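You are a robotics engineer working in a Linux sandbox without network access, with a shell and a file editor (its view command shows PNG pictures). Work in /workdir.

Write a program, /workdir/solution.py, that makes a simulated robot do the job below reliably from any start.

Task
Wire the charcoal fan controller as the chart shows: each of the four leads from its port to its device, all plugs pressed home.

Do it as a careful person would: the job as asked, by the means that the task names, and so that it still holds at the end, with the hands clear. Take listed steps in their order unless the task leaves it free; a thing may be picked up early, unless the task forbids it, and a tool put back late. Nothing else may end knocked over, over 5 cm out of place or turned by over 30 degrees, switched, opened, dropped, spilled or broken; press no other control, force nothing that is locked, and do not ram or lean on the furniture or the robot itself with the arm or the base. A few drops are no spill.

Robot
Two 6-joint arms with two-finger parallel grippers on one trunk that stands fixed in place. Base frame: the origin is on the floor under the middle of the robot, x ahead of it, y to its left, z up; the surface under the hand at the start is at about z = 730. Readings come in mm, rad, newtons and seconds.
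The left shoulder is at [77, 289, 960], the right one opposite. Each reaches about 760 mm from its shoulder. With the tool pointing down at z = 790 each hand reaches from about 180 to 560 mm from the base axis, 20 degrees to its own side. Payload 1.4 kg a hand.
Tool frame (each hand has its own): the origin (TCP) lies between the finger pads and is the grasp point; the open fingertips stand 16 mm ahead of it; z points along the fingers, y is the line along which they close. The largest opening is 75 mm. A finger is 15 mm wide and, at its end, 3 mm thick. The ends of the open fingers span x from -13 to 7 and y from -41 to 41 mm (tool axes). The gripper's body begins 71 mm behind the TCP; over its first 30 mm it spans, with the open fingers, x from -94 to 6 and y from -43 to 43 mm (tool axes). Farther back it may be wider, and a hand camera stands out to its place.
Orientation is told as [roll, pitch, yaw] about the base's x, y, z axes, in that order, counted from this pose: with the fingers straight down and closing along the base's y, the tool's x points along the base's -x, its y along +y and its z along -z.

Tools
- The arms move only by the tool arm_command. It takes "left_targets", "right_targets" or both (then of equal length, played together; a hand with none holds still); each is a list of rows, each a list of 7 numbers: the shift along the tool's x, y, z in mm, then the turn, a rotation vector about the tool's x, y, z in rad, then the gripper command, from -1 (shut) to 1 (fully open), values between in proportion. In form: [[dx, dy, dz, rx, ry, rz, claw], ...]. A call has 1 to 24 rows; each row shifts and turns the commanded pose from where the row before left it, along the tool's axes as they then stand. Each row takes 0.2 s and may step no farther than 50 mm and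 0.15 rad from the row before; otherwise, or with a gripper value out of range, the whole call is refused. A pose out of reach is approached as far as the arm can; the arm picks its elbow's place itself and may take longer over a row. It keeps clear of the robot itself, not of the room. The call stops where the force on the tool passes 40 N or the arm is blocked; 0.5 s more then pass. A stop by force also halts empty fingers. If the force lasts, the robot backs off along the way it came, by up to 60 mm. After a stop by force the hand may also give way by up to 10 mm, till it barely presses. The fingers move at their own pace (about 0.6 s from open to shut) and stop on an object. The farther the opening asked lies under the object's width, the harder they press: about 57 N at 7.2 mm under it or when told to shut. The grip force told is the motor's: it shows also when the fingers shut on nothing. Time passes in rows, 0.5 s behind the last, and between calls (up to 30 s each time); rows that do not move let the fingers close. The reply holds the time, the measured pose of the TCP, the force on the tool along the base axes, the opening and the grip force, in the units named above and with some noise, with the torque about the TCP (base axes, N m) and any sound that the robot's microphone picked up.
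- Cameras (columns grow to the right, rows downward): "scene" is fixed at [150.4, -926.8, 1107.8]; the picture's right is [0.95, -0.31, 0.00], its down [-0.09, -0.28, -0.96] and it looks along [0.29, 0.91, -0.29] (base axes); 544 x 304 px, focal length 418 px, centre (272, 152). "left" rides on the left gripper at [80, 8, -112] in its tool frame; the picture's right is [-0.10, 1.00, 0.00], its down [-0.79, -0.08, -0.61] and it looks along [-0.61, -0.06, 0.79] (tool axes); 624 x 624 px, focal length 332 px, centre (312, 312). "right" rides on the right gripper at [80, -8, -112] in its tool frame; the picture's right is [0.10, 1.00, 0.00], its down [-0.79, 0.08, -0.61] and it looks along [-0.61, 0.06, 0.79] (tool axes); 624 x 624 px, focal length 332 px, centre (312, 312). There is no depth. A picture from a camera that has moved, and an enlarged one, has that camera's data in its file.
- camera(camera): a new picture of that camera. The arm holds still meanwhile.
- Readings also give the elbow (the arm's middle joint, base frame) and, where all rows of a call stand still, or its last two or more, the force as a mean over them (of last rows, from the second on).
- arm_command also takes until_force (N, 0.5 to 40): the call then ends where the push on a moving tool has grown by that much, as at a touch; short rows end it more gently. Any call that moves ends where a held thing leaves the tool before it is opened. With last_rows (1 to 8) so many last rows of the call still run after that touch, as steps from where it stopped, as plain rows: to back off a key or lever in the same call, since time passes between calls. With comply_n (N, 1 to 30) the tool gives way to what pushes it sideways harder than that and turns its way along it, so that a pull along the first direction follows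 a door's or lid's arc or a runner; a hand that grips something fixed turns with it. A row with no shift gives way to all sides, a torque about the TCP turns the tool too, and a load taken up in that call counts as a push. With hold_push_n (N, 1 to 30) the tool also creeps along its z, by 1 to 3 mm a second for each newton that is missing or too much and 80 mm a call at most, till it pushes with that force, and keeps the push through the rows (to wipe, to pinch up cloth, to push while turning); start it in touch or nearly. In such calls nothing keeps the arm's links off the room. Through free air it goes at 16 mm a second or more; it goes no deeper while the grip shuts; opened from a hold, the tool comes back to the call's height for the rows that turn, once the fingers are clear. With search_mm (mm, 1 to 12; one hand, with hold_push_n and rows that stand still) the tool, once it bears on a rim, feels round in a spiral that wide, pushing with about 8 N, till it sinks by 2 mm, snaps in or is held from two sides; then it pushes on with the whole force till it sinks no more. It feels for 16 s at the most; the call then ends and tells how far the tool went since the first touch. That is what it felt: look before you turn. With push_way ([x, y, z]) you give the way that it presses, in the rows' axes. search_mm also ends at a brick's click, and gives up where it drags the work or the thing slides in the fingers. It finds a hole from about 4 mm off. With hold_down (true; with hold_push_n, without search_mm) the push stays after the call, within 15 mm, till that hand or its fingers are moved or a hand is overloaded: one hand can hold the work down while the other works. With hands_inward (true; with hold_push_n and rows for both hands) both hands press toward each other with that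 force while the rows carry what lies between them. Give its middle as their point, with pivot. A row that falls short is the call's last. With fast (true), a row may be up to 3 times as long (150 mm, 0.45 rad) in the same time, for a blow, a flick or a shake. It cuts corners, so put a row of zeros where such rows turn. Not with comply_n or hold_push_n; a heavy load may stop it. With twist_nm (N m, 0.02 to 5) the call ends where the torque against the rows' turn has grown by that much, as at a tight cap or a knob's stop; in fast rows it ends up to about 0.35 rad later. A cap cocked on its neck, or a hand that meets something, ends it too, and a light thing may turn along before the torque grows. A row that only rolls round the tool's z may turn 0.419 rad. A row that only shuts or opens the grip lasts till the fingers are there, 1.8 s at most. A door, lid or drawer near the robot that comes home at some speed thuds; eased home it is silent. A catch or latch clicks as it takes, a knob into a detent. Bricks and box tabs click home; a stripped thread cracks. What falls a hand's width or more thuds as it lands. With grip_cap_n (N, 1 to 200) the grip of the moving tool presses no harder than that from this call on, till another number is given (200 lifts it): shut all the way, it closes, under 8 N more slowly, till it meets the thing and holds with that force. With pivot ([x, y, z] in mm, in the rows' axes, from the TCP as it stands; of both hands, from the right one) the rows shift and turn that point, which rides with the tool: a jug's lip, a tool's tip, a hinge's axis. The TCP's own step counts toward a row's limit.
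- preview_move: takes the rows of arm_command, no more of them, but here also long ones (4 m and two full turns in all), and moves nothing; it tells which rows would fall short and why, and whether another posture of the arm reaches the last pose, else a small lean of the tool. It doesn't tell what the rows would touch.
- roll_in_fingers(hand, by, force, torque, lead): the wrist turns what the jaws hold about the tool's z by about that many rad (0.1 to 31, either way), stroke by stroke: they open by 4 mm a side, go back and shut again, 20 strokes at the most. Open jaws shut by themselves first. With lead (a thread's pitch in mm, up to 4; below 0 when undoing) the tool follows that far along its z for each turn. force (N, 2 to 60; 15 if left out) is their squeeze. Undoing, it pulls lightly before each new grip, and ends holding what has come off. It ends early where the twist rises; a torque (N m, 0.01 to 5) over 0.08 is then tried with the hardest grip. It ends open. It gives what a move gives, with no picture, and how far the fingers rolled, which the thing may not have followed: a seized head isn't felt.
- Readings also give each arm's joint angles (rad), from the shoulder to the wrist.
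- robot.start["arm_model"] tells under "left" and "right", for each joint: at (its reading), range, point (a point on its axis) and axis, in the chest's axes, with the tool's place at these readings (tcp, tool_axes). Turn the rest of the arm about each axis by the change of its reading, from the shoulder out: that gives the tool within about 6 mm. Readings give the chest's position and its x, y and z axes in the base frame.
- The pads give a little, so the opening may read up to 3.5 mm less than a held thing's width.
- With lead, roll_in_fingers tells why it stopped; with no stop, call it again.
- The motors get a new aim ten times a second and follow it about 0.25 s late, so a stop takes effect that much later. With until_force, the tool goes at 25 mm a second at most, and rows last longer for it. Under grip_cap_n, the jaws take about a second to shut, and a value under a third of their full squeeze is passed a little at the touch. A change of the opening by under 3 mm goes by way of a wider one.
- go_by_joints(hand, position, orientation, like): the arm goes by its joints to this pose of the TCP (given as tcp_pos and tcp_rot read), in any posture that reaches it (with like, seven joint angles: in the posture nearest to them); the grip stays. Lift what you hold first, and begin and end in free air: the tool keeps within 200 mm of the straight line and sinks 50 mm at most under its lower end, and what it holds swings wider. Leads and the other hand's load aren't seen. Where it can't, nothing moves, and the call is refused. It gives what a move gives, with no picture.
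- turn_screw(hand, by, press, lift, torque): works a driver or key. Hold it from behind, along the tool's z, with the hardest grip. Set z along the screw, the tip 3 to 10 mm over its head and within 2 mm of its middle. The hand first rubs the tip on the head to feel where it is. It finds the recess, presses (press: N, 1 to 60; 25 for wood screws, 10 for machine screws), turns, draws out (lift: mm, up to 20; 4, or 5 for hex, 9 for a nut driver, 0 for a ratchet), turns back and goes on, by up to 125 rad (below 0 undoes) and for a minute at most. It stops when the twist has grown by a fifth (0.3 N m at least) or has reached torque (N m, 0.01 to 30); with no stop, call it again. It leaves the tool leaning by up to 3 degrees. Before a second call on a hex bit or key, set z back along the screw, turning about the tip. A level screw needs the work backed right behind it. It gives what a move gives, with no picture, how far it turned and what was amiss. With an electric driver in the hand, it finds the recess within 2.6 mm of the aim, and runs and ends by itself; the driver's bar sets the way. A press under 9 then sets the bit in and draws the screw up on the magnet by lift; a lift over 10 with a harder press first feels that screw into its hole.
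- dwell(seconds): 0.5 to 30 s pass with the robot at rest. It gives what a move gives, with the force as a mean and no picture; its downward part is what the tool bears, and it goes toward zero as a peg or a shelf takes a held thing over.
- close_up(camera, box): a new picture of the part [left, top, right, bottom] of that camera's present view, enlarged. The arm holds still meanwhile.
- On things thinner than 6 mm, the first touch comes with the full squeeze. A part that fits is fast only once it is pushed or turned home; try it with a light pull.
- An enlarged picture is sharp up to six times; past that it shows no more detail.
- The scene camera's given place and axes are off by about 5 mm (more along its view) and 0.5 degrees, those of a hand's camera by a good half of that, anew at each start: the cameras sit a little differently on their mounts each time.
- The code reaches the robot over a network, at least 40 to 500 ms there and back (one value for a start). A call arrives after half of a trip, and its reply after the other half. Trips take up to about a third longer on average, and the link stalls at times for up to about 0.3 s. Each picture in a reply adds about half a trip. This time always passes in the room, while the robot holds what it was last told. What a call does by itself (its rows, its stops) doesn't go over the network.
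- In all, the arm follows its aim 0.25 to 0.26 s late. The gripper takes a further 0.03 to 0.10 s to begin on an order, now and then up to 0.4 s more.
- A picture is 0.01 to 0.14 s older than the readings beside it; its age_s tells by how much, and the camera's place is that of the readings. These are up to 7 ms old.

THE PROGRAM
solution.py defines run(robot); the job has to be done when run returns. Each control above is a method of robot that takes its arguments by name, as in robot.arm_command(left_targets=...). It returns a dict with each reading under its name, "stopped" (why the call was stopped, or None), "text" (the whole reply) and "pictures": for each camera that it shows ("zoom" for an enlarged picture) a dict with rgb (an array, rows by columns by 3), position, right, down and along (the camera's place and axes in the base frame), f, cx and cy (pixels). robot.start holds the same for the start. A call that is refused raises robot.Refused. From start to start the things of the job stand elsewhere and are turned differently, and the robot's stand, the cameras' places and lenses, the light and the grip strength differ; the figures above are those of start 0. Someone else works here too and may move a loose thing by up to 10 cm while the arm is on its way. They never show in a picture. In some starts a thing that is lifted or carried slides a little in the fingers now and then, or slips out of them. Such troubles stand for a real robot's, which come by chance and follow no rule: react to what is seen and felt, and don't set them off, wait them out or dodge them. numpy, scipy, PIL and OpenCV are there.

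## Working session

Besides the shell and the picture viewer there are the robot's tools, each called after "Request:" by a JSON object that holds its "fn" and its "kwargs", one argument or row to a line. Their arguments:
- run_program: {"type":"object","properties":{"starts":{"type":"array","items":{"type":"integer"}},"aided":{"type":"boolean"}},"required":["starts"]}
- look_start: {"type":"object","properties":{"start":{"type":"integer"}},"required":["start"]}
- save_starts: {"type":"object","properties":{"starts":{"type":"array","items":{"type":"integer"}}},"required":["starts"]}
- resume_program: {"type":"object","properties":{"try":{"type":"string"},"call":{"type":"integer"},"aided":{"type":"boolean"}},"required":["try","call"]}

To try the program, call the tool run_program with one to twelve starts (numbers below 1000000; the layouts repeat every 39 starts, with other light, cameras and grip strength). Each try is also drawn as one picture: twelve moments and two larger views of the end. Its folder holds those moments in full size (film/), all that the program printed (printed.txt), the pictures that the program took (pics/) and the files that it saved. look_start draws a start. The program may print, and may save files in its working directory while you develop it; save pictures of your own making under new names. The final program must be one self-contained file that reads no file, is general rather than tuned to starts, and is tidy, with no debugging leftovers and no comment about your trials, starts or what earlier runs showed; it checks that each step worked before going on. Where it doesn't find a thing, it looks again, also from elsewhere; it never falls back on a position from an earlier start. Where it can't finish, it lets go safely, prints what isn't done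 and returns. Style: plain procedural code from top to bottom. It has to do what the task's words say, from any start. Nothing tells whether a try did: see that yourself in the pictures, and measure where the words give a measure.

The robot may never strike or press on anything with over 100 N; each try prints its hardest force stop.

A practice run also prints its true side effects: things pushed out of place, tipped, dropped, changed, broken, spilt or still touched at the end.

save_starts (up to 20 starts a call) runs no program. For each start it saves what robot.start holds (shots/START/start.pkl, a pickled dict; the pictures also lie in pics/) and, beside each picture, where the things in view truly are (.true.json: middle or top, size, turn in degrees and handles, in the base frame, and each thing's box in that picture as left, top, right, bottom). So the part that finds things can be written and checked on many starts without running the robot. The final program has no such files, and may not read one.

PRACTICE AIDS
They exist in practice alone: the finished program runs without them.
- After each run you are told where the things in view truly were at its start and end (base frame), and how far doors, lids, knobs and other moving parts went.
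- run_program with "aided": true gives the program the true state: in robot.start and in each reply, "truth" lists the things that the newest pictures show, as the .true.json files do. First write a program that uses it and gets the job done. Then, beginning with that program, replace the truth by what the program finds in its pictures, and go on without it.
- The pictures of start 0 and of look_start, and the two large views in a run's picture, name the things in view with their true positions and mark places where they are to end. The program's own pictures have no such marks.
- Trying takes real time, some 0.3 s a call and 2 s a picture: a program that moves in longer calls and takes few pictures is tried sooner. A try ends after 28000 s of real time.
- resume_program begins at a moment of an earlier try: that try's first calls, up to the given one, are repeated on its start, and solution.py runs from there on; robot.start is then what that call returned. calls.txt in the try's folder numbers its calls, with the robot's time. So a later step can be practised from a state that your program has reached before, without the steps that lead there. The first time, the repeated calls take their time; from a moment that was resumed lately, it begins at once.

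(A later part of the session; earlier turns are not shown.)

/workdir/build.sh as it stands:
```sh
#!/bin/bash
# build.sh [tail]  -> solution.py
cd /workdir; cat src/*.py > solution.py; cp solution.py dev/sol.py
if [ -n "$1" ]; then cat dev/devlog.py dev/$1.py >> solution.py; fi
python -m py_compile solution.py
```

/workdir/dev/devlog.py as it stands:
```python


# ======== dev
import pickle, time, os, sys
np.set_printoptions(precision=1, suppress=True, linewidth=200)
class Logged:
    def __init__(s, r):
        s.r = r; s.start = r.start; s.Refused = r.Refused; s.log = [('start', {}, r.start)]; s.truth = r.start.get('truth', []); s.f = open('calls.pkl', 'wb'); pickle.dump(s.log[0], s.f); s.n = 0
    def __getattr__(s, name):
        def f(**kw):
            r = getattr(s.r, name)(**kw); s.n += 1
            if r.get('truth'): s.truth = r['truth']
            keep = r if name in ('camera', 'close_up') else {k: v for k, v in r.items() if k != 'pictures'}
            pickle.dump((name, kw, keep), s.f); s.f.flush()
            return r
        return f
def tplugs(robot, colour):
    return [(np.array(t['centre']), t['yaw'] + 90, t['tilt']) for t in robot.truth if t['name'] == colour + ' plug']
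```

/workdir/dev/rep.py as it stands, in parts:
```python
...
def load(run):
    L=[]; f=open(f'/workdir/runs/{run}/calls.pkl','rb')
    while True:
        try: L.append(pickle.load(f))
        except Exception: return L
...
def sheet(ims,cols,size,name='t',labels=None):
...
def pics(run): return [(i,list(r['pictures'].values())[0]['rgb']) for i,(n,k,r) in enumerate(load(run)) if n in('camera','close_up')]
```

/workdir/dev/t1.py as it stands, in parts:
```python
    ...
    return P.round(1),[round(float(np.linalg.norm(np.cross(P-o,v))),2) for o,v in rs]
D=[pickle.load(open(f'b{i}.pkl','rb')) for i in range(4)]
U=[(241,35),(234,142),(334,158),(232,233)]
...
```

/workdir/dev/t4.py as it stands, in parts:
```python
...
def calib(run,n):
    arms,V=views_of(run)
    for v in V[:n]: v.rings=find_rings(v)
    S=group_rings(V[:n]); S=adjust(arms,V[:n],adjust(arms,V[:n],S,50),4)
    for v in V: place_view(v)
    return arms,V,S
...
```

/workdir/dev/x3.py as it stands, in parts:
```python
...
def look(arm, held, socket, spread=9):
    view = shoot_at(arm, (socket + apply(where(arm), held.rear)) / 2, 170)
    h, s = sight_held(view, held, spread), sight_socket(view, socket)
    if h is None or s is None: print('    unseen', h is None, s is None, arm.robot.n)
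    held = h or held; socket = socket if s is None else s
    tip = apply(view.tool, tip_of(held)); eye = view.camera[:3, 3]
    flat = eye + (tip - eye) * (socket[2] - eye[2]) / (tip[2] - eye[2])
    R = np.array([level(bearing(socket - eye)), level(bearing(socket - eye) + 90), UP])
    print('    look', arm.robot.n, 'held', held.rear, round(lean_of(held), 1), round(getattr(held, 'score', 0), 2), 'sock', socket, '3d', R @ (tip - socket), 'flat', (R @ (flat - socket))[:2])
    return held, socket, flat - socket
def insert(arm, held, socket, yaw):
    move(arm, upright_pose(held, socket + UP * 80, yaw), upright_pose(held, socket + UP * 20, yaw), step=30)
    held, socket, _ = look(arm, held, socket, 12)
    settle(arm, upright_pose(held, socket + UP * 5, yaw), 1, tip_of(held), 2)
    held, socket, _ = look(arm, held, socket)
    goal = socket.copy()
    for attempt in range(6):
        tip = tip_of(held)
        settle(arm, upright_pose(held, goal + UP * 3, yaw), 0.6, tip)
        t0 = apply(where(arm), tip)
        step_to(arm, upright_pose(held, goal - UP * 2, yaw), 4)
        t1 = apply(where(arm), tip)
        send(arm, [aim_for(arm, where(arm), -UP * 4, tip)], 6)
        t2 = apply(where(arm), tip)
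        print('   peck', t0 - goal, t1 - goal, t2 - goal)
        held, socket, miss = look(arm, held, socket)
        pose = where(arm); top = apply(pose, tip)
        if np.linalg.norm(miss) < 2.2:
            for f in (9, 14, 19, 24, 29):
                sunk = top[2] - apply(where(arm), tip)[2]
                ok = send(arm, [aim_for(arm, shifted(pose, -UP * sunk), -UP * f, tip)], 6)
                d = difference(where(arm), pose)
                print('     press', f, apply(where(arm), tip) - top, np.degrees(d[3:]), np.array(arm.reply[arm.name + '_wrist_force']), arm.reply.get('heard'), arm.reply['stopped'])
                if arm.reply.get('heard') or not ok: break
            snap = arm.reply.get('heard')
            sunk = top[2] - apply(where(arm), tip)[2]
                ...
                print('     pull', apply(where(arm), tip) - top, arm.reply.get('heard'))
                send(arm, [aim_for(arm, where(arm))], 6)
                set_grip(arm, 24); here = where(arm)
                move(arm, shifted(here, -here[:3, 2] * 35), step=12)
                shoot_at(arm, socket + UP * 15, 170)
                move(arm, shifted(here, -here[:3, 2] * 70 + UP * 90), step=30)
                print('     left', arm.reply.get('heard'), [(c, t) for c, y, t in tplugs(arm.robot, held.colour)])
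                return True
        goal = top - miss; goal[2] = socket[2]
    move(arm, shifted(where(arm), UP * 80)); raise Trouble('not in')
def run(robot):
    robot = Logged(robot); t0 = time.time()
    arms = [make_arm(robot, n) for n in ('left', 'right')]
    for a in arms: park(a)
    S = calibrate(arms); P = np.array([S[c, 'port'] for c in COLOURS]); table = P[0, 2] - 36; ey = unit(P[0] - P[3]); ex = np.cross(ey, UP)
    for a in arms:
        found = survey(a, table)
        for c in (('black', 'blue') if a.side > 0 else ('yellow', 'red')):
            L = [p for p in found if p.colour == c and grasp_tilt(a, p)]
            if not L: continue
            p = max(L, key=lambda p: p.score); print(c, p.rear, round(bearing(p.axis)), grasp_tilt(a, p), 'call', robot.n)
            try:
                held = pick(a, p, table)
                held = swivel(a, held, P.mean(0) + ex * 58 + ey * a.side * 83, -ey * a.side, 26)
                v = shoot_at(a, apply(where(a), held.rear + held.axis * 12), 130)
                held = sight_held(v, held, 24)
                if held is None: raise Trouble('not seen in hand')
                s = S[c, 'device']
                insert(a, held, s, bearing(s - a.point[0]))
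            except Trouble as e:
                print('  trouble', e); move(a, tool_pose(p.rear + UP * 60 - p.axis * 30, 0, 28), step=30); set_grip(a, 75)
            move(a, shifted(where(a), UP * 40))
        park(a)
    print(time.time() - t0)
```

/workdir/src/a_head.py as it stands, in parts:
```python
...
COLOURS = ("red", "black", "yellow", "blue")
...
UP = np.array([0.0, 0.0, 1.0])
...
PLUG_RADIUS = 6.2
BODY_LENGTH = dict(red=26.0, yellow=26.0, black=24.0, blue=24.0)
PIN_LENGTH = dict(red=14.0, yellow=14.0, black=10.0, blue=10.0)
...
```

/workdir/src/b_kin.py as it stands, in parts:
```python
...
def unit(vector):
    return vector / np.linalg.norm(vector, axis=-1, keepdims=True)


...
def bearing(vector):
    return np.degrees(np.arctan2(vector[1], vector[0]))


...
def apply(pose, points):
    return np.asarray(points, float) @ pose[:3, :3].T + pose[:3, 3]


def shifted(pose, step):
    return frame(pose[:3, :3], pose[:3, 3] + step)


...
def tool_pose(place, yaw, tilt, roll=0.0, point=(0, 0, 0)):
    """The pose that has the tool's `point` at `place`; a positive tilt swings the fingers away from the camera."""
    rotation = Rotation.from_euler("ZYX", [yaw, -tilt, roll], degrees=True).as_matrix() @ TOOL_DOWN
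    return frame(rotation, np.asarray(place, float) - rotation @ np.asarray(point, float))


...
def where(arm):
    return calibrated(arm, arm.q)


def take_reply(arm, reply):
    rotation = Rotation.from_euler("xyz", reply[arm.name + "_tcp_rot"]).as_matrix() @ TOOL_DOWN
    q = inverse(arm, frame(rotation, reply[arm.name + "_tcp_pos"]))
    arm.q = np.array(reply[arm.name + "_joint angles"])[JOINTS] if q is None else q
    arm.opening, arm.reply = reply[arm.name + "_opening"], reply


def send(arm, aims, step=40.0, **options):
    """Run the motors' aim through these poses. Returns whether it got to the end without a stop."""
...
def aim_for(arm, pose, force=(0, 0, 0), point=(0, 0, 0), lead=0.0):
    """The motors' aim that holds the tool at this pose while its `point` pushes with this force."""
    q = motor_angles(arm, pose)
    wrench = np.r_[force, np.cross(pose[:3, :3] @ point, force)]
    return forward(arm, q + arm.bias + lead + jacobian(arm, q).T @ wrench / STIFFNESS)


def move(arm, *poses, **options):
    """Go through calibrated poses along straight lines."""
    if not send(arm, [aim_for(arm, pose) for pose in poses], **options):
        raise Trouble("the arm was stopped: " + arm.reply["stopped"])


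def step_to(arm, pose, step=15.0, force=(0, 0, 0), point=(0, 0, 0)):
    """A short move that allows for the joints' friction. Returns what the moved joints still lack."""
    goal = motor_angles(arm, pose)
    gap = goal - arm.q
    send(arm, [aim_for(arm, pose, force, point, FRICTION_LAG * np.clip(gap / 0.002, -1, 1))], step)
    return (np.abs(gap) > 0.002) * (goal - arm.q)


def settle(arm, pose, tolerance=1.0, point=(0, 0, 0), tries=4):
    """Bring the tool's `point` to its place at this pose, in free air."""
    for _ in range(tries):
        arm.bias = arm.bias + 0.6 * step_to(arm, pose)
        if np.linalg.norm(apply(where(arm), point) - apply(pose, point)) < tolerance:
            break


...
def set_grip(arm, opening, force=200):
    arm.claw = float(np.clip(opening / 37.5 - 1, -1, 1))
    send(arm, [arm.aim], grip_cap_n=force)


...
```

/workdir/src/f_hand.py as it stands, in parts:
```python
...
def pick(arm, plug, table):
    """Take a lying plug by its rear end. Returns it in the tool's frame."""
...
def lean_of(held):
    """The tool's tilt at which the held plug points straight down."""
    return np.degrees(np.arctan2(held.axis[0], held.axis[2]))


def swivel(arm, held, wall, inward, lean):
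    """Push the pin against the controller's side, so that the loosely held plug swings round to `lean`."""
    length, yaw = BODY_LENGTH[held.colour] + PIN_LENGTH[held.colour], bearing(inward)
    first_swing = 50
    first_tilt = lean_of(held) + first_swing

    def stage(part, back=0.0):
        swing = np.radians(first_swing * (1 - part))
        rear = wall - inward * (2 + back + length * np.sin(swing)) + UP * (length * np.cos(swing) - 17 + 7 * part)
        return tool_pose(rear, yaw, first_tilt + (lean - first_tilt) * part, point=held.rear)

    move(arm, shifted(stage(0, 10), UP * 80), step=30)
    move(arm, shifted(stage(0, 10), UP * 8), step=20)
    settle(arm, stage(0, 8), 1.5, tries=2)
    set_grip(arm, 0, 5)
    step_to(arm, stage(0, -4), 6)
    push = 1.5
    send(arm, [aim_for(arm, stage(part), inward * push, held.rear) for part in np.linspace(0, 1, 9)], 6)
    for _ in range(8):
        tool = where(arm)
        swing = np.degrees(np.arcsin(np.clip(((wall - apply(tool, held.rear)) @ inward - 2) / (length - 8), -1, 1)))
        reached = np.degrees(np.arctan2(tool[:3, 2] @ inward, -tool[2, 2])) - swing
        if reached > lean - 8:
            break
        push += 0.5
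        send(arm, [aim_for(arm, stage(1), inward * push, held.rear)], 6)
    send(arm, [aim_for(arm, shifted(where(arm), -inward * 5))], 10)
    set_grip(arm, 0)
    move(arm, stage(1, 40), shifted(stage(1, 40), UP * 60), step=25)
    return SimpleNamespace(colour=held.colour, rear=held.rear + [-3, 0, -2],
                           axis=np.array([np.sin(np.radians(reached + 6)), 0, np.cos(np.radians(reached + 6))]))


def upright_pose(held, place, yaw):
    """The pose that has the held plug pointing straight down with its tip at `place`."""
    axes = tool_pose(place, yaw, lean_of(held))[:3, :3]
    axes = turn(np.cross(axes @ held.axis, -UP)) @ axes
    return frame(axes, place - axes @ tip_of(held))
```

```bash
cd /workdir/dev; head -30 ../runs/019_start0/printed.txt; python -c "
from rep import *
P=pics('019_start0')
Q=[q for q in P[15:] if q[0] in (48,59,62,65,72,79,98,105,112,119,126,133,140,151,158,185,188,191,198,204,211,218,225,232)]
print([i for i,p in P[15:]])
sheet([p for i,p in Q],6,300,labels=[i for i,p in Q])
"
```

```text
black [466.  373.4 737.6] -24 15 call 38
  trouble not seen in hand
blue [513.  322.  737.6] 0 15 call 66
    look 95 held [-1.1 -0.   6.2] 37.5 0.72 sock [430.6  21.  765.6] 3d [-0.5  4.2 24.1] flat [41.5  5.5]
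    look 98 held [-1.4  0.1  6.3] 38.3 1.08 sock [431.3  21.7 767. ] 3d [-3.2  0.2  2.2] flat [0.7 0.2]
   peck [ 0.3 -0.3  3. ] [-1.2  2.5 -1. ] [-1.8  3.2 -1.8]
    look 105 held [2.  0.3 8.8] 34.5 0.57 sock [431.6  23.2 765.5] 3d [-1.4 -0.1 -4.3] flat [-8.9 -0.1]
   peck [1.  1.3 2.7] [ 1.9 -0.6  0.6] [-0.5  2.4 -2.4]
    look 112 held [-1.5  0.2  6.2] 39.2 1.04 sock [431.3  23.2 765.8] 3d [3.  2.2 1.4] flat [5.2 2.2]
   peck [0.8 0.4 3.2] [ 1.7 -2.   1.5] [ 1.7 -1.2  0.9]
    look 119 held [-1.2  0.2  6. ] 38.4 0.92 sock [431.3  22.4 765.5] 3d [0.7 0.4 1.2] flat [3.2 0.4]
   peck [-0.2 -0.1  2.8] [0.7 0.3 1.1] [0.2 0.7 0.7]
    look 126 held [-1.8  0.1  6.7] 40.9 0.92 sock [431.7  23.2 765.6] 3d [-3.1 -0.   0.3] flat [-2.6 -0. ]
   peck [-1.7  1.2  2. ] [-1.9  1.3  0.3] [-2.4  1.7 -0.2]
    look 133 held [-1.7  0.1  6.6] 40.5 0.92 sock [431.5  23.  765.8] 3d [-2.8 -0.  -0.4] flat [-3.6 -0. ]
   peck [1.3 0.2 4.2] [ 0.9 -1.5  1.6] [ 0.8 -0.9  0.8]
    look 140 held [-1.4  0.1  6.3] 39.0 1.0 sock [431.1  22.2 765.8] 3d [2.1 0.8 1. ] flat [4.1 0.8]
  trouble not in
yellow [ 515.1 -182.3  737.6] 8 15 call 149
  trouble the arm was stopped: stopped in row 4 (right hand): the held thing left the tool; the commanded pose is now the measured one
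red [ 514.  -391.4  737.6] -16 15 call 162
    look 188 held [-4.9  0.5  6.6] 34.4 0.83 sock [ 429.9 -101.3  759.7] 3d [ 2.2 -3.2 27.6] flat [42.9 -4.2]
    look 191 held [-4.7  0.1  6.2] 34.4 0.65 sock [ 430.4 -101.5  759.9] 3d [-2.1 -1.   4.4] flat [ 4.2 -1.1]
   peck [0.2 1.2 3.5] [1.5 0.3 1.7] [0.9 0.7 1.8]
    unseen True False 198
    look 198 held [-4.7  0.1  6.2] 34.4 0.65 sock [ 430.  -101.9  759.6] 3d [ 2.  -0.2  1.8] flat [ 4.6 -0.2]
   peck [0.2 0.  3.1] [ 1.  -0.1 -0.4] [ 0.5 -0.4 -0.7]
    look 204 held [-4.8  0.   6. ] 35.5 0.67 sock [ 428.7 -103.4  760.5] 3d [-1.6  0.5 -1.7] flat [-4.1  0.5]
   peck [1.2 1.  4.1] [1.6 2.  1.2] [1.2 1.4 1. ]
    unseen True False 211
[36, 38, 40, 45, 51, 63, 68, 75, 93, 95, 98, 105, 112, 119, 126, 133, 140, 147, 149, 151, 157, 164, 172, 186, 188, 191, 198, 204, 211, 218, 225, 232]
```

```bash
cd /workdir/dev; python -c "
from rep import *
P=pics('019_start0')
Q=[q for q in P[15:] if q[0] in (45,51,63,93,95,98,105,112,119,126,133,140,151,157,186,188,191,198,204,232)]
sheet([p for i,p in Q],5,360,labels=[i for i,p in Q])
"
```

```text
(no output)
```

View /workdir/view/t.png

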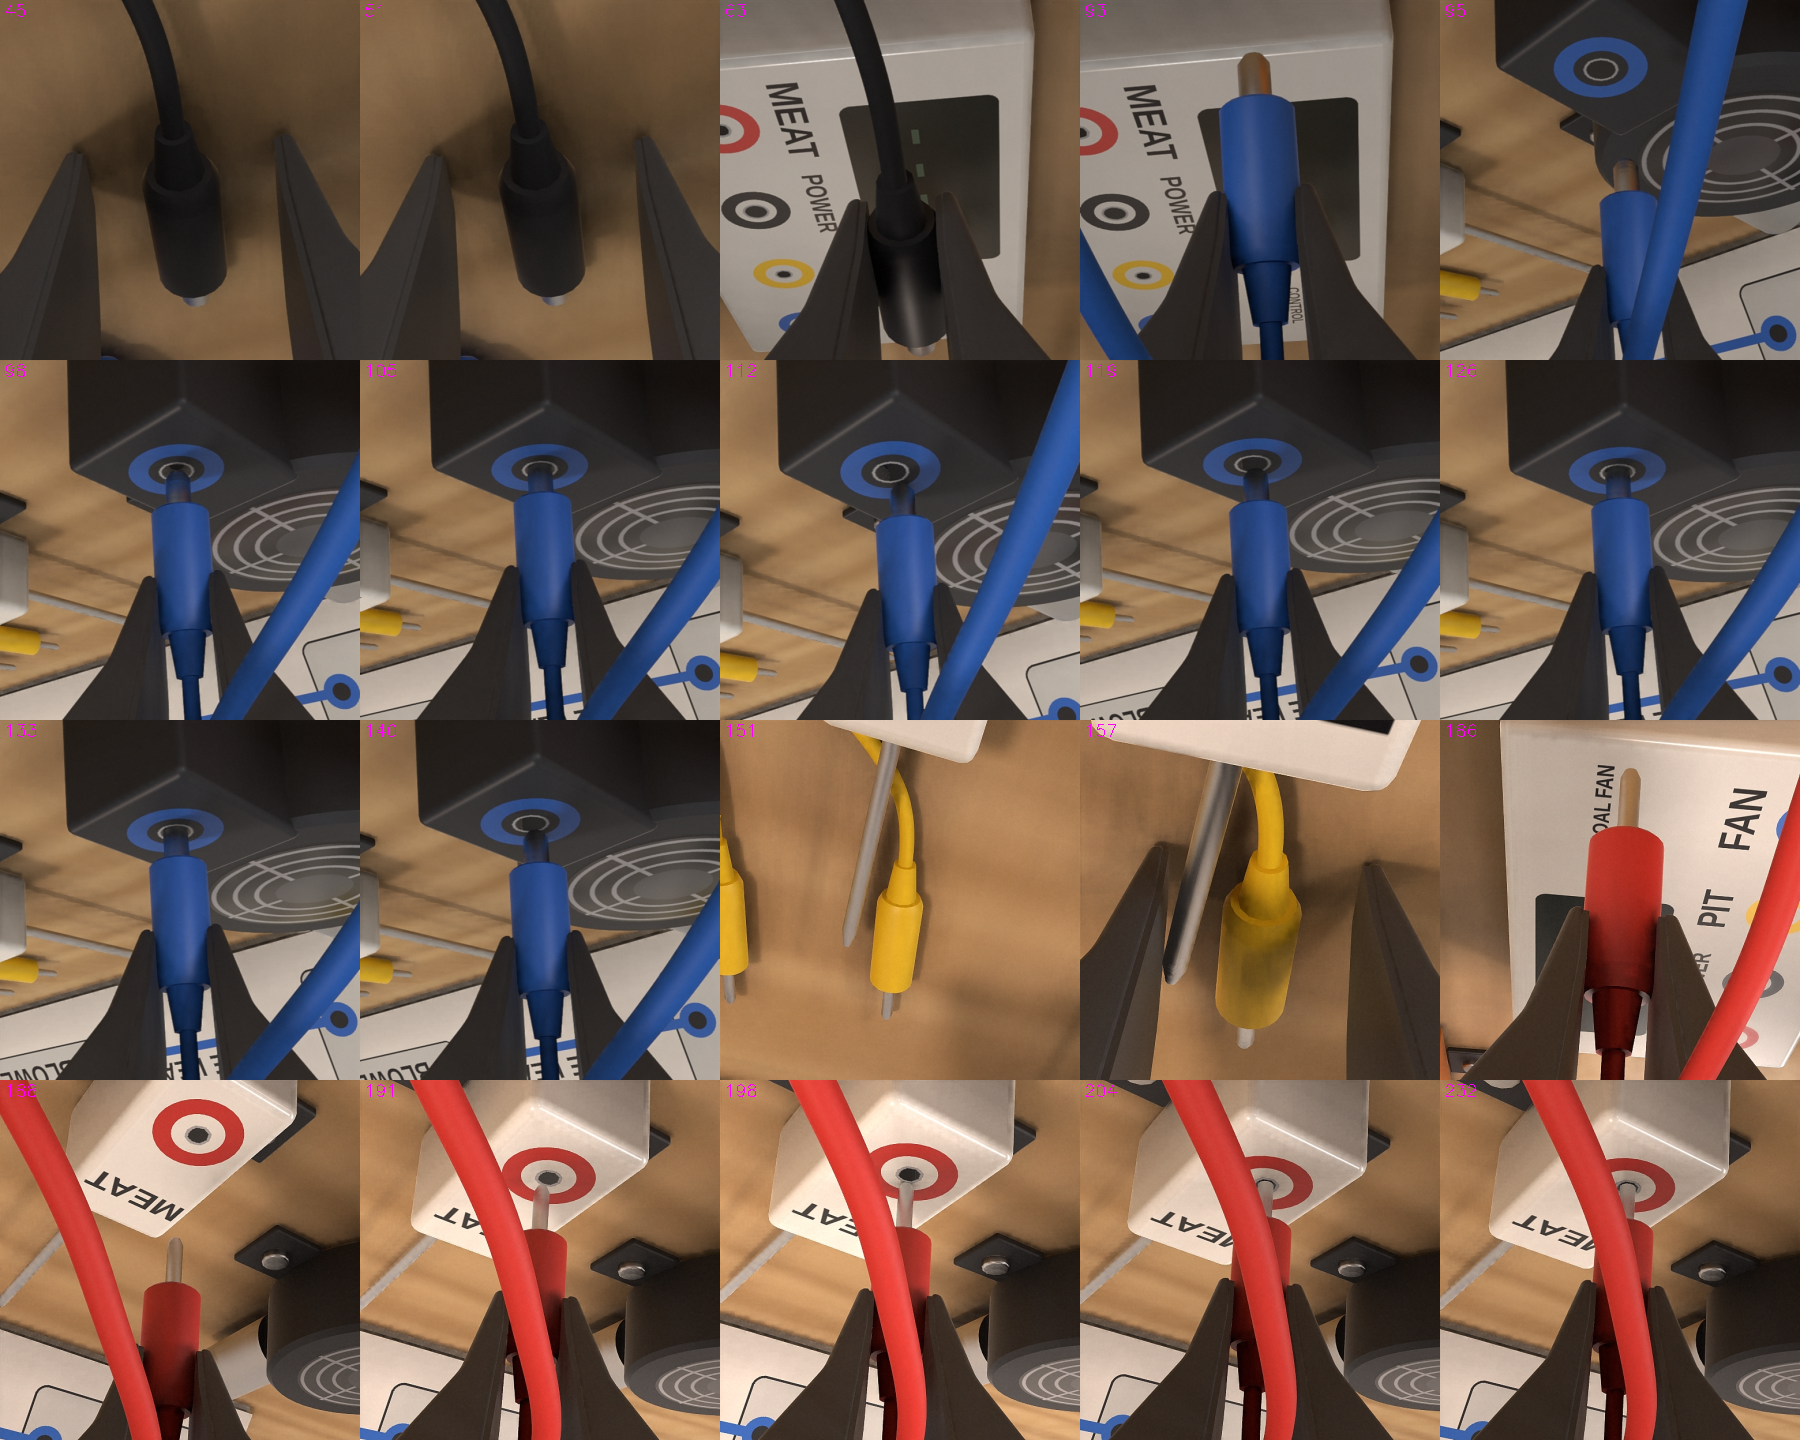

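```bash
cd /workdir/dev; cat > t7.py <<'E'
from t4 import *
import pickle
arms,V,S=calib('019_start0',15)
L=load('019_start0'); P=np.array([S[c,'port'] for c in COLOURS]); ey=unit(P[0]-P[3]); ex=np.cross(ey,UP); wall=P.mean(0)+ex*58+ey*83
a=arms[0]
for i in list(range(52,64))+list(range(76,94)):
    n,k,r=L[i]
    if 'left_tcp_pos' in r:
        take_reply(a,r); T=where(a); d=T[:3,3]-wall
        tp=[(np.array(t['centre'])-wall,t['tilt']) for t in r.get('truth',[]) if t['name'].endswith('plug') and np.linalg.norm(np.array(t['centre'])-T[:3,3])<50]
        print(i,len(k.get('left_targets',[])),np.array([d@ex,d@ey,d[2]]),round(np.degrees(np.arctan2(T[:3,2]@-ey,-T[2,2])),1),r['left_opening'],r['left_finger_force'],np.array(r['left_wrist_force']),r.get('heard'),tp, list(r.get('pictures',{})))
E
OMP_NUM_THREADS=1 python t7.py; ls ../runs/019_start0/ ../runs/019_start0/film; ls ../runs/019_start0/pics | wc -l
```

```text
52 1 [121.8 322.6 -21.5] 6.9 11.4 19.0 [ 1.4 -0.1 -0.5] None [(array([155.2, 358.1, -31.4]), 90), (array([133.2, 315.1, -31.4]), 90)] []
53 4 [117.3 321.6  40.3] 7.0 11.4 19.3 [ 0.4 -0.1 -1.5] None [(array([128.2, 314.1,  29.6]), 89)] []
54 11 [-1.2 33.8 97. ] -24.3 11.4 19.8 [-3.2  4.   0.2] None [(array([ 0.2, 31.1, 79.6]), 51)] []
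55 4 [ 0.4 31.2 28.8] -24.1 11.4 19.5 [-0.2  0.9  1.2] None [(array([ 2.2, 28.1, 11.6]), 51)] []
56 1 [-0.7 31.8 15.1] -24.8 11.4 19.7 [-1.5  1.2  1.4] None [(array([ 2.2, 30.1, -2.4]), 50)] []
57 1 [-0.5 31.8 15.3] -24.8 11.4 19.8 [-1.4  1.1  0.3] None [(array([ 2.2, 30.1, -2.4]), 50)] []
58 3 [ 0.2 22.1 15.5] -25.8 11.4 19.4 [-1.8  3.4  0. ] None [(array([ 3.2, 21.1, -1.4]), 49)] []
59 9 [ 2.  -0.8 33.1] 26.6 11.4 19.5 [ 0.6 -0.9 -0.4] None [(array([  1.2, -13.9,  24.6]), 101)] []
60 1 [ 2.6  2.6 32.4] 26.4 11.4 19.7 [ 1.7 -2.8 -0.8] None [(array([  2.2, -10.9,  23.6]), 100)] []
61 1 [ 2.3  2.9 32.2] 26.3 11.0 51.2 [-0.2 -0.7 -0.4] None [(array([  2.2, -10.9,  23.6]), 100)] []
62 5 [-3.4 49.  87.9] 25.1 11.0 50.9 [-1.6  0.3 -1.4] None [(array([-4.8, 35.1, 78.6]), 99)] []
76 1 [167.7 272.5 -21.8] -1.3 11.4 11.5 [-1.3 -0.1 -0.3] None [(array([181.2, 272.1, -31.4]), 90)] []
77 4 [164.7 272.6  38.1] -1.3 11.4 11.9 [-0.1  0.7 -0.8] None [(array([176.2, 272.1,  27.6]), 89)] []
78 14 [ 0.1 32.3 95.1] -25.4 11.4 12.0 [-1.7  3.   0.6] None [(array([ 1.2, 29.1, 77.6]), 50)] []
79 4 [ 1.  29.4 26.4] -25.3 11.4 11.9 [ 0.1  0.1 -0.4] None [(array([ 3.2, 27.1,  8.6]), 50)] []
80 1 [ 2.1 27.8 14. ] -25.5 11.4 12.1 [-0.7  1.7  0. ] None [(array([ 5.2, 26.1, -3.4]), 49)] []
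81 1 [ 0.1 30.2 12.2] -26.5 11.4 11.9 [0.1 0.5 1.6] None [(array([ 3.2, 28.1, -5.4]), 49)] []
82 1 [-0.  30.  12.3] -26.5 11.8 7.1 [-1.1  1.4  1.2] None [(array([ 3.2, 28.1, -5.4]), 49)] []
83 3 [-0.6 21.9 12.6] -27.2 11.8 7.0 [-2.4  3.7  0.2] None [(array([ 2.2, 20.1, -5.4]), 47)] []
84 9 [-4.  14.3 25.8] 22.5 11.8 7.2 [ 2.2  1.9 -1.3] None [(array([-2.8, 11.1,  6.6]), 9)] []
85 1 [-3.9 12.6 26.1] 23.0 11.8 6.6 [ 0.6  0.5 -0.7] None [(array([-2.8, 10.1,  7.6]), 5)] []
86 1 [-3.8 10.5 26.7] 23.8 11.8 6.6 [ 1.4  1.  -1.3] None [(array([-2.8,  9.1,  7.6]), 2)] []
87 1 [-3.5  9.5 27. ] 24.1 11.4 6.7 [ 1.   1.9 -1. ] None [(array([-2.8,  8.1,  7.6]), 4)] []
88 1 [-3.5  7.5 27.3] 24.7 11.8 7.1 [1.2 1.4 0.1] None [(array([-2.8,  7.1,  8.6]), 10)] []
89 1 [-3.3  5.8 27.7] 25.2 11.8 6.4 [ 1.3  1.5 -1.5] None [(array([-2.8,  6.1,  8.6]), 15)] []
90 4 [-2.   8.8 27.1] 25.0 11.4 6.3 [-0.7 -0.9 -0.2] None [(array([-2.8,  7.1,  9.6]), 16)] []
91 1 [-2.8  9.4 26.6] 24.9 10.6 56.8 [ 0.7 -0.4  0.2] None [(array([-2.8,  7.1,  8.6]), 16)] []
92 5 [-2.9 48.2 85.4] 24.7 10.6 56.8 [ 0.   0.6 -1.8] None [(array([-3.8, 46.1, 67.6]), 16)] []
../runs/019_start0/:
calls.pkl
calls.txt
film
film.png
pics
printed.txt
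solution.py

../runs/019_start0/film:
00_0s.png
01_21s.png
02_40s.png
03_66s.png
04_83s.png
05_101s.png
06_121s.png
07_143s.png
08_168s.png
09_211s.png
10_248s.png
11_287s.png
100
```

```bash
cd /workdir; python - <<'E'
s=open('src/f_hand.py').read()
a=s.index('def swivel'); b=s.index('def upright_pose')
s=s[:a]+'''def swivel(arm, held, wall, inward, lean):
    """Push the loosely held plug flat against the controller's side, so that it swings round to `lean`."""
    length, yaw = BODY_LENGTH[held.colour] + PIN_LENGTH[held.colour], bearing(inward)
    first_swing = min(50, lean - lean_of(held) + 10)
    first_tilt = lean_of(held) + first_swing

    def stage(part, back=0.0):
        swing = np.radians(first_swing * (1 - part))
        gap = max(2 + length * np.sin(swing), PLUG_RADIUS + 22 * np.sin(swing)) + back
        return tool_pose(wall - inward * gap + UP * (length * (np.cos(swing) - 1) + 17 + length * 0.1 * (1 - part)), yaw,
                         first_tilt + (lean - first_tilt) * part, point=held.rear)

    move(arm, shifted(stage(0, 10), UP * 80), step=30)
    move(arm, shifted(stage(0, 10), UP * 8), step=20)
    settle(arm, stage(0, 8), 1.5, tries=2)
    set_grip(arm, 0, 5)
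    print("   grip", arm.reply[arm.name + "_finger_force"])
    step_to(arm, stage(0, -4), 6)
    send(arm, [aim_for(arm, stage(part), inward * 1.5, held.rear) for part in np.linspace(0, 1, 9)], 6)
    for push in np.arange(2, 6, 0.5):
        print("   push", push, (wall - apply(where(arm), held.rear)) @ inward, (apply(where(arm), held.rear) - wall)[2])
        if (wall - apply(where(arm), held.rear)) @ inward < PLUG_RADIUS + 2:
            break
        send(arm, [aim_for(arm, stage(1), inward * push, held.rear)], 6)
    set_grip(arm, 0)
    move(arm, stage(1, 40), shifted(stage(1, 40), UP * 60), step=25)
    return SimpleNamespace(colour=held.colour, rear=np.array([-3.5, 0, 8.5]),
                           axis=np.array([np.sin(np.radians(lean)), 0, np.cos(np.radians(lean))]))


'''+s[b:]
open('src/f_hand.py','w').write(s)
s=open('dev/x3.py').read()
s=s.replace("if np.linalg.norm(miss) < 2.2:","if True:").replace("range(6)","range(4)")
s=s.replace("goal = top - miss; goal[2] = socket[2]","goal = socket.copy()")
s=s.replace("                held = pick(a, p, table)\n","""                held = pick(a, p, table)
                F = [a.reply[a.name + '_finger_force']]
                for cap in (5, 200, 5, 200, 3, 10, 5, 200, 7, 200):
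                    set_grip(a, 0, cap); F.append((cap, a.reply[a.name + '_finger_force'], a.opening))
                print(F)
""")
s=s.replace("-ey * a.side, 26)","-ey * a.side, 30)").replace("bearing(s - a.point[0]))","bearing(s - a.point[0]) + a.side * 35)")
s=s.replace("p = max(L, key=lambda p: p.score)","p = max(L, key=lambda p: p.score + (c == 'yellow') * abs(p.rear[1]))")
s=s.replace("    held = h or held;","    held = h if h and h.score > .75 else held;")
open('dev/x3.py','w').write(s)
E
./build.sh x3
```

```text
(no output)
```

Request:
{"fn": "run_program", "kwargs": {
  "starts": [0],
  "aided": true
}}

```text
start 0: the program ran to its end; ended at 358 s after 287 calls; force stops 0; side effects: none; picture: runs/020_start0/film.png
truly, at the start (base frame, mm): red lead middle [381.0, -383.0, 732.0]; red plug middle [531.0, -392.0, 736.0], turned -103.0 degrees; red plug middle [520.0, -439.0, 736.0], turned -103.0 degrees; black lead middle [347.0, 397.0, 732.0]; black plug middle [498.0, 410.0, 736.0], turned -117.0 degrees; black plug middle [476.0, 367.0, 736.0], turned -117.0 degrees; yellow lead middle [408.0, -264.0, 732.0]; yellow plug middle [532.0, -176.0, 736.0], turned -82.0 degrees; yellow plug middle [538.0, -224.0, 736.0], turned -82.0 degrees; blue lead middle [380.0, 288.0, 732.0]; blue plug middle [524.0, 323.0, 736.0], turned -86.0 degrees; blue plug middle [527.0, 275.0, 736.0], turned -86.0 degrees; wiring chart middle [702.0, -148.0, 863.0], turned -92.0 degrees
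truly, at the end (base frame, mm): red lead middle [386.0, -247.0, 756.0]; red plug middle [430.0, -100.0, 771.0], turned -110.0 degrees; red plug middle [516.0, -436.0, 736.0], turned -142.0 degrees; black lead middle [350.0, 355.0, 734.0]; black plug middle [496.0, 409.0, 736.0], turned -97.0 degrees; black plug middle [455.0, 395.0, 736.0], turned -110.0 degrees; yellow lead middle [380.0, -222.0, 750.0]; yellow plug middle [533.0, -177.0, 736.0], turned -78.0 degrees; yellow plug middle [430.0, -190.0, 771.0], turned -123.0 degrees; blue lead middle [384.0, 139.0, 762.0]; blue plug middle [430.0, 25.0, 779.0], turned -107.0 degrees; blue plug middle [520.0, 270.0, 736.0], turned -53.0 degrees; table caddy middle [392.0, 705.0, 761.0], turned -90.0 degrees
12.917673551629832
   push 4.0 9.587782883239177 13.136312235454852
   push 4.5 8.012700989293597 13.72875186605495
    look 207 held [-5.8  0.2  7.1] 43.9 0.92 sock [ 428.8 -193.1  759.3] 3d [ 1.3  1.2 25.1] flat [53.7  1.6]
    look 210 held [-5.8  0.2  7.5] 42.9 0.89 sock [ 428.9 -192.9  760.2] 3d [1.1 0.3 4.4] flat [10.3  0.3]
   peck [ 0.  -0.5  2.9] [-0.  -0.2 -1.5] [-0.6  0.1 -1.9]
    look 214 held [-6.   0.2  7.8] 43.5 0.89 sock [ 428.5 -193.5  759.4] 3d [-0.8  0.2 -1.5] flat [-3.7  0.2]
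     press 9 [-1.1  0.4 -3.1] [ 0.1  0.3 -0.1] [1.3 1.9 4.8] None None
     press 14 [-3.6 -0.1 -8.2] [-0.   0.7 -0. ] [ 0.2 -1.2 10.7] None None
     press 19 [ -4.7  -0.5 -13.6] [-0.   0.9  0. ] [ 1.  -0.1 15.2] snap None
     relax [ -0.4  -0.2 -11.1]
    look 219 held [-6.   0.2  7.8] 43.5 0.89 sock [ 430.2 -193.7  759.1] 3d [ -2.5  -0.  -12.3] flat [-27.2  -0. ]
     pull [ 0.7  0.3 -9.8] None
     left None [(array([ 533., -177.,  736.]), 90), (array([ 430., -190.,  771.]), 1)]
red [ 512.5 -392.9  737.5] -16 15 call 226
[12.0, (5, 7.0, 11.8), (200, 57.0, 11.0), (5, 10.0, 11.4), (200, 56.8, 11.0), (3, 6.1, 11.8), (10, 6.3, 11.8), (5, 6.0, 11.8), (200, 57.5, 11.0), (7, 9.3, 11.4), (200, 56.7, 11.0)]
   grip 9.4
   push 2.0 12.831486970172964 13.093674216748127
   push 2.5 12.513271959483012 12.91008183008148
   push 3.0 11.552770931227203 13.085553125594856
   push 3.5 11.141053791723987 13.104450073646944
   push 4.0 9.982493812641714 13.390130440806843
   push 4.5 7.462555344414229 14.366782720142282
    look 263 held [-4.1  0.3  5.8] 47.1 0.96 sock [ 430.3 -102.7  759.6] 3d [-0.3  1.3 27.2] flat [58.2  1.9]
    look 266 held [-3.6  0.3  5.2] 43.8 1.0 sock [ 429.9 -101.8  760.6] 3d [ 0.6 -0.8  2.8] flat [ 7.2 -0.8]
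   peck [-0.3  0.6  3.1] [ 1.1 -0.4  0.1] [-1.2 -1.3 -1.3]
    look 273 held [-3.7  0.2  5.4] 43.9 1.07 sock [ 430.4 -103.4  759.3] 3d [-1.6  0.1 -0.4] flat [-2.4  0.1]
     press 9 [-1.3 -0.1 -3.2] [ 0.2  0.4 -0. ] [ 2.2 -0.2  4.1] None None
     press 14 [-3.3 -0.8 -7.6] [ 0.2  0.7 -0. ] [2.5 0.4 9.5] None None
     press 19 [ -4.7  -0.7 -10.7] [-0.   1.   0.1] [ 0.1  0.1 16.2] None None
     press 24 [ -8.1  -3.3 -17.6] [-0.5  1.8  0.1] [-0.6 -1.7 20.9] snap None
     relax [  0.1  -0.5 -11.7]
    look 279 held [-3.7  0.2  5.4] 43.9 1.07 sock [ 429.9 -103.6  760.1] 3d [ -1.3   0.1 -12.6] flat [-27.    0.1]
     pull [  1.3   0.4 -10.2] None
     left None [(array([ 430., -100.,  771.]), 1), (array([ 516., -436.,  736.]), 90)]
750.4151060581207
```

```bash
cd /workdir; head -42 runs/020_start0/printed.txt | cut -c1-210; head -5 runs/020_start0/calls.txt | cut -c1-200; ls -la --time-style=full-iso runs/020_start0 | head
```

```text
black [466.  373.4 737.5] -24 15 call 38
[11.8, (5, 6.6, 11.8), (200, 56.8, 11.0), (5, 9.5, 11.4), (200, 56.6, 10.6), (3, 6.6, 11.8), (10, 6.5, 11.8), (5, 7.2, 11.8), (200, 57.4, 10.6), (7, 9.7, 11.4), (200, 56.9, 10.6)]
   grip 9.4
   push 2.0 12.65558405845027 12.142079772082752
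   push 2.5 12.324820212313112 11.875810819146636
   push 3.0 11.587728684329777 12.026752627630572
   push 3.5 10.397263231392525 12.499217456767951
   push 4.0 8.3432785271113 13.061937742471969
   push 4.5 5.711055387309663 14.104283978152125
  trouble not seen in hand
blue [513.  323.5 737.5] 0 15 call 75
[12.2, (5, 6.3, 11.8), (200, 57.0, 11.0), (5, 9.5, 11.4), (200, 57.0, 11.0), (3, 7.0, 11.8), (10, 6.6, 11.8), (5, 7.1, 11.8), (200, 57.1, 11.0), (7, 9.2, 11.4), (200, 57.1, 10.6)]
   grip 9.8
   push 2.0 15.517653719544148 10.964562418056062
   push 2.5 14.291741226415153 11.562638794417694
   push 3.0 11.822651587423717 11.824438308266735
   push 3.5 9.805538896867692 12.198010986328768
   push 4.0 8.37602005732389 12.526690506866316
   push 4.5 7.44874140456851 12.743421454350596
    look 113 held [-0.1  0.3  6.1] 31.6 1.08 sock [431.3  22.6 765.4] 3d [ 2.1  0.2 27.4] flat [43.6  0.2]
    look 116 held [0.  0.2 5.7] 32.1 1.04 sock [431.7  23.4 766.4] 3d [-0.2  0.4  4.9] flat [6.9 0.5]
   peck [1.1 1.6 2.4] [ 0.5 -1.9  1.1] [ 0.1 -1.7  0.8]
    look 123 held [-0.4  0.3  6.3] 33.2 1.0 sock [430.5  23.1 765.3] 3d [ 1.6 -1.1  1.8] flat [ 4.3 -1.1]
     press 9 [-0.9 -0.  -1.1] [-0.   0.2 -0.1] [ 1.  -0.1  7.9] None None
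     press 14 [-2.6  0.7 -2.2] [ 0.1  0.5 -0.1] [ 0.6  0.5 12.6] None None
     press 19 [-3.7  1.3 -3.6] [ 0.3  0.7 -0.2] [ 0.2  1.2 18.5] None None
     press 24 [-5.7  4.2 -6.4] [ 0.7  1.1 -0.2] [-1.3  1.1 22.9] None None
     press 29 [ -8.    5.8 -11.5] [ 1.1  1.8 -0.3] [-1.9  0.7 27.4] None None
     relax [ 1.2  0.5 -0.3]
    look 130 held [-0.4  0.3  6.3] 32.5 1.08 sock [431.   23.4 764.9] 3d [ 2.2 -1.   1.6] flat [ 4.6 -1. ]
   peck [ 0.7 -0.1  3. ] [ 0.9 -0.2  2.3] [ 0.4 -0.1  2.2]
    look 137 held [-0.1  0.3  5.8] 32.0 1.04 sock [431.   23.2 765.3] 3d [0.5 0.7 1.9] flat [3.3 0.7]
     press 9 [-1.1 -0.1 -0.9] [-0.   0.2 -0.1] [ 1.5 -0.8  7.5] None None
     press 14 [-1.9  1.1 -2.2] [ 0.1  0.5 -0.1] [ 1.1 -0.6 13.2] None None
     press 19 [-4.3  1.6 -3.8] [ 0.4  0.9 -0.2] [ 0.7  1.  17.9] None None
     press 24 [-6.6  4.  -6.4] [ 0.7  1.4 -0.2] [-1.3  1.2 24.2] None None
     press 29 [ -9.1   5.  -11.7] [ 1.2  1.9 -0.4] [-0.8  0.3 27.3] None None
     relax [-0.   0.2 -0.6]
    look 144 held [-0.1  0.3  5.9] 31.8 1.0 sock [430.9  23.1 765.1] 3d [0.3 0.6 1.6] flat [2.7 0.6]
   peck [-0.1 -0.9  2.7] [-0.1 -1.1  2.1] [-1.4 -1.6  1.6]
    look 151 held [-0.   0.3  5.7] 31.9 0.96 sock [431.1  23.7 765.1] 3d [-1.7 -2.4  1.8] flat [ 0.9 -2.5]
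     press 9 [-1.1 -0.  -0.8] [-0.   0.2 -0.1] [ 0.6 -0.3  7.3] None None
1 2.4 s arm_command
2 4.4 s arm_command
3 6.8 s arm_command
4 6.9 s camera
5 8.9 s arm_command
total 62220
drwxr-xr-x  4 agent agent     4096 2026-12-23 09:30:47.912983774 +0000 .
drwxr-xr-x 26 agent agent     4096 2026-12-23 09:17:52.033018618 +0000 ..
-rw-r--r--  1 agent agent 62353017 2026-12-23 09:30:23.515176338 +0000 calls.pkl
-rw-r--r--  1 agent agent     6513 1970-01-01 00:00:00.000000000 +0000 calls.txt
drwxr-xr-x  2 agent agent     4096 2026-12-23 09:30:47.872983776 +0000 film
-rw-r--r--  1 agent agent  1282777 1970-01-01 00:00:00.000000000 +0000 film.png
drwxr-xr-x  2 agent agent     4096 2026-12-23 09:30:16.333013335 +0000 pics
-rw-r--r--  1 agent agent     6345 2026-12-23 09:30:23.524984869 +0000 printed.txt
-rw-r--r--  1 agent agent    40629 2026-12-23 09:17:52.037849178 +0000 solution.py
```

View /workdir/runs/020_start0/film.png

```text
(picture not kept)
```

```bash
cd /workdir/dev; for r in ../runs/017*; do stat -c '%y' $r/solution.py $r/printed.txt | cut -c12-19 | tr '\n' ' '; tail -1 $r/calls.txt; done; sed -n 43,60p ../runs/020_start0/printed.txt | cut -c1-170;  python -c "
from rep import *
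P=pics('020_start0')
print([i for i,p in P[15:]])
Q=[q for q in P[15:] if q[0] in (72,111,123,158,164,169,205,219,224,261,279,284) or 60<q[0]<75 or 155<q[0]<172]
sheet([p for i,p in Q],4,450,labels=[i for i,p in Q])
"
```

```text
07:41:44 07:43:09 37 55.9 s camera
07:41:43 07:43:16 39 58.6 s camera
07:41:42 07:42:04 11 17.2 s arm_command
07:41:43 07:42:56 45 68.2 s arm_command
     press 14 [-2.8  1.  -2.2] [ 0.2  0.6 -0.1] [-1.2  1.1 12.5] None None
     press 19 [-4.6  1.  -3.4] [ 0.4  0.8 -0.2] [-1.1  0.4 19.3] None None
     press 24 [ -9.1   5.7 -11.7] [ 1.2  1.9 -0.3] [ 3.3  0.3 14.6] None None
     press 29 [-10.8   8.3 -19.9] [ 1.6  2.3 -0.1] [-0.7  1.1 27.2] snap None
     relax [-2.3  1.6 -9. ]
    look 158 held [-1.  -0.  10.1] 51.4 0.78 sock [427.4  23.7 767.5] 3d [ -8.3   0.2 -11.1] flat [-23.    0.1]
     pull [-0.9  2.  -7.4] None
     left None [(array([430.,  25., 779.]), 1), (array([520., 270., 736.]), 90)]
yellow [ 521.1 -230.3  737.5] 8 15 call 170
[14.0, (5, 7.2, 11.8), (200, 57.0, 11.0), (5, 9.5, 11.4), (200, 57.1, 11.0), (3, 6.6, 11.8), (10, 6.5, 11.8), (5, 5.6, 11.8), (200, 56.8, 11.0), (7, 9.1, 11.4), (200, 57.
   grip 5.9
   push 2.0 12.858079159831824 12.212868598722366
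   push 2.5 12.536724137713449 12.295909736010458
   push 3.0 11.888746795076777 12.830168114598337
   push 3.5 11.37659654774815 12.917673551629832
   push 4.0 9.587782883239177 13.136312235454852
   push 4.5 8.012700989293597 13.72875186605495
    look 207 held [-5.8  0.2  7.1] 43.9 0.92 sock [ 428.8 -193.1  759.3] 3d [ 1.3  1.2 25.1] flat [53.7  1.6]
[36, 38, 40, 45, 72, 77, 85, 111, 113, 116, 123, 130, 137, 144, 151, 158, 163, 168, 170, 172, 178, 205, 207, 210, 214, 219, 224, 228, 234, 261, 263, 266, 273, 279, 284]
```

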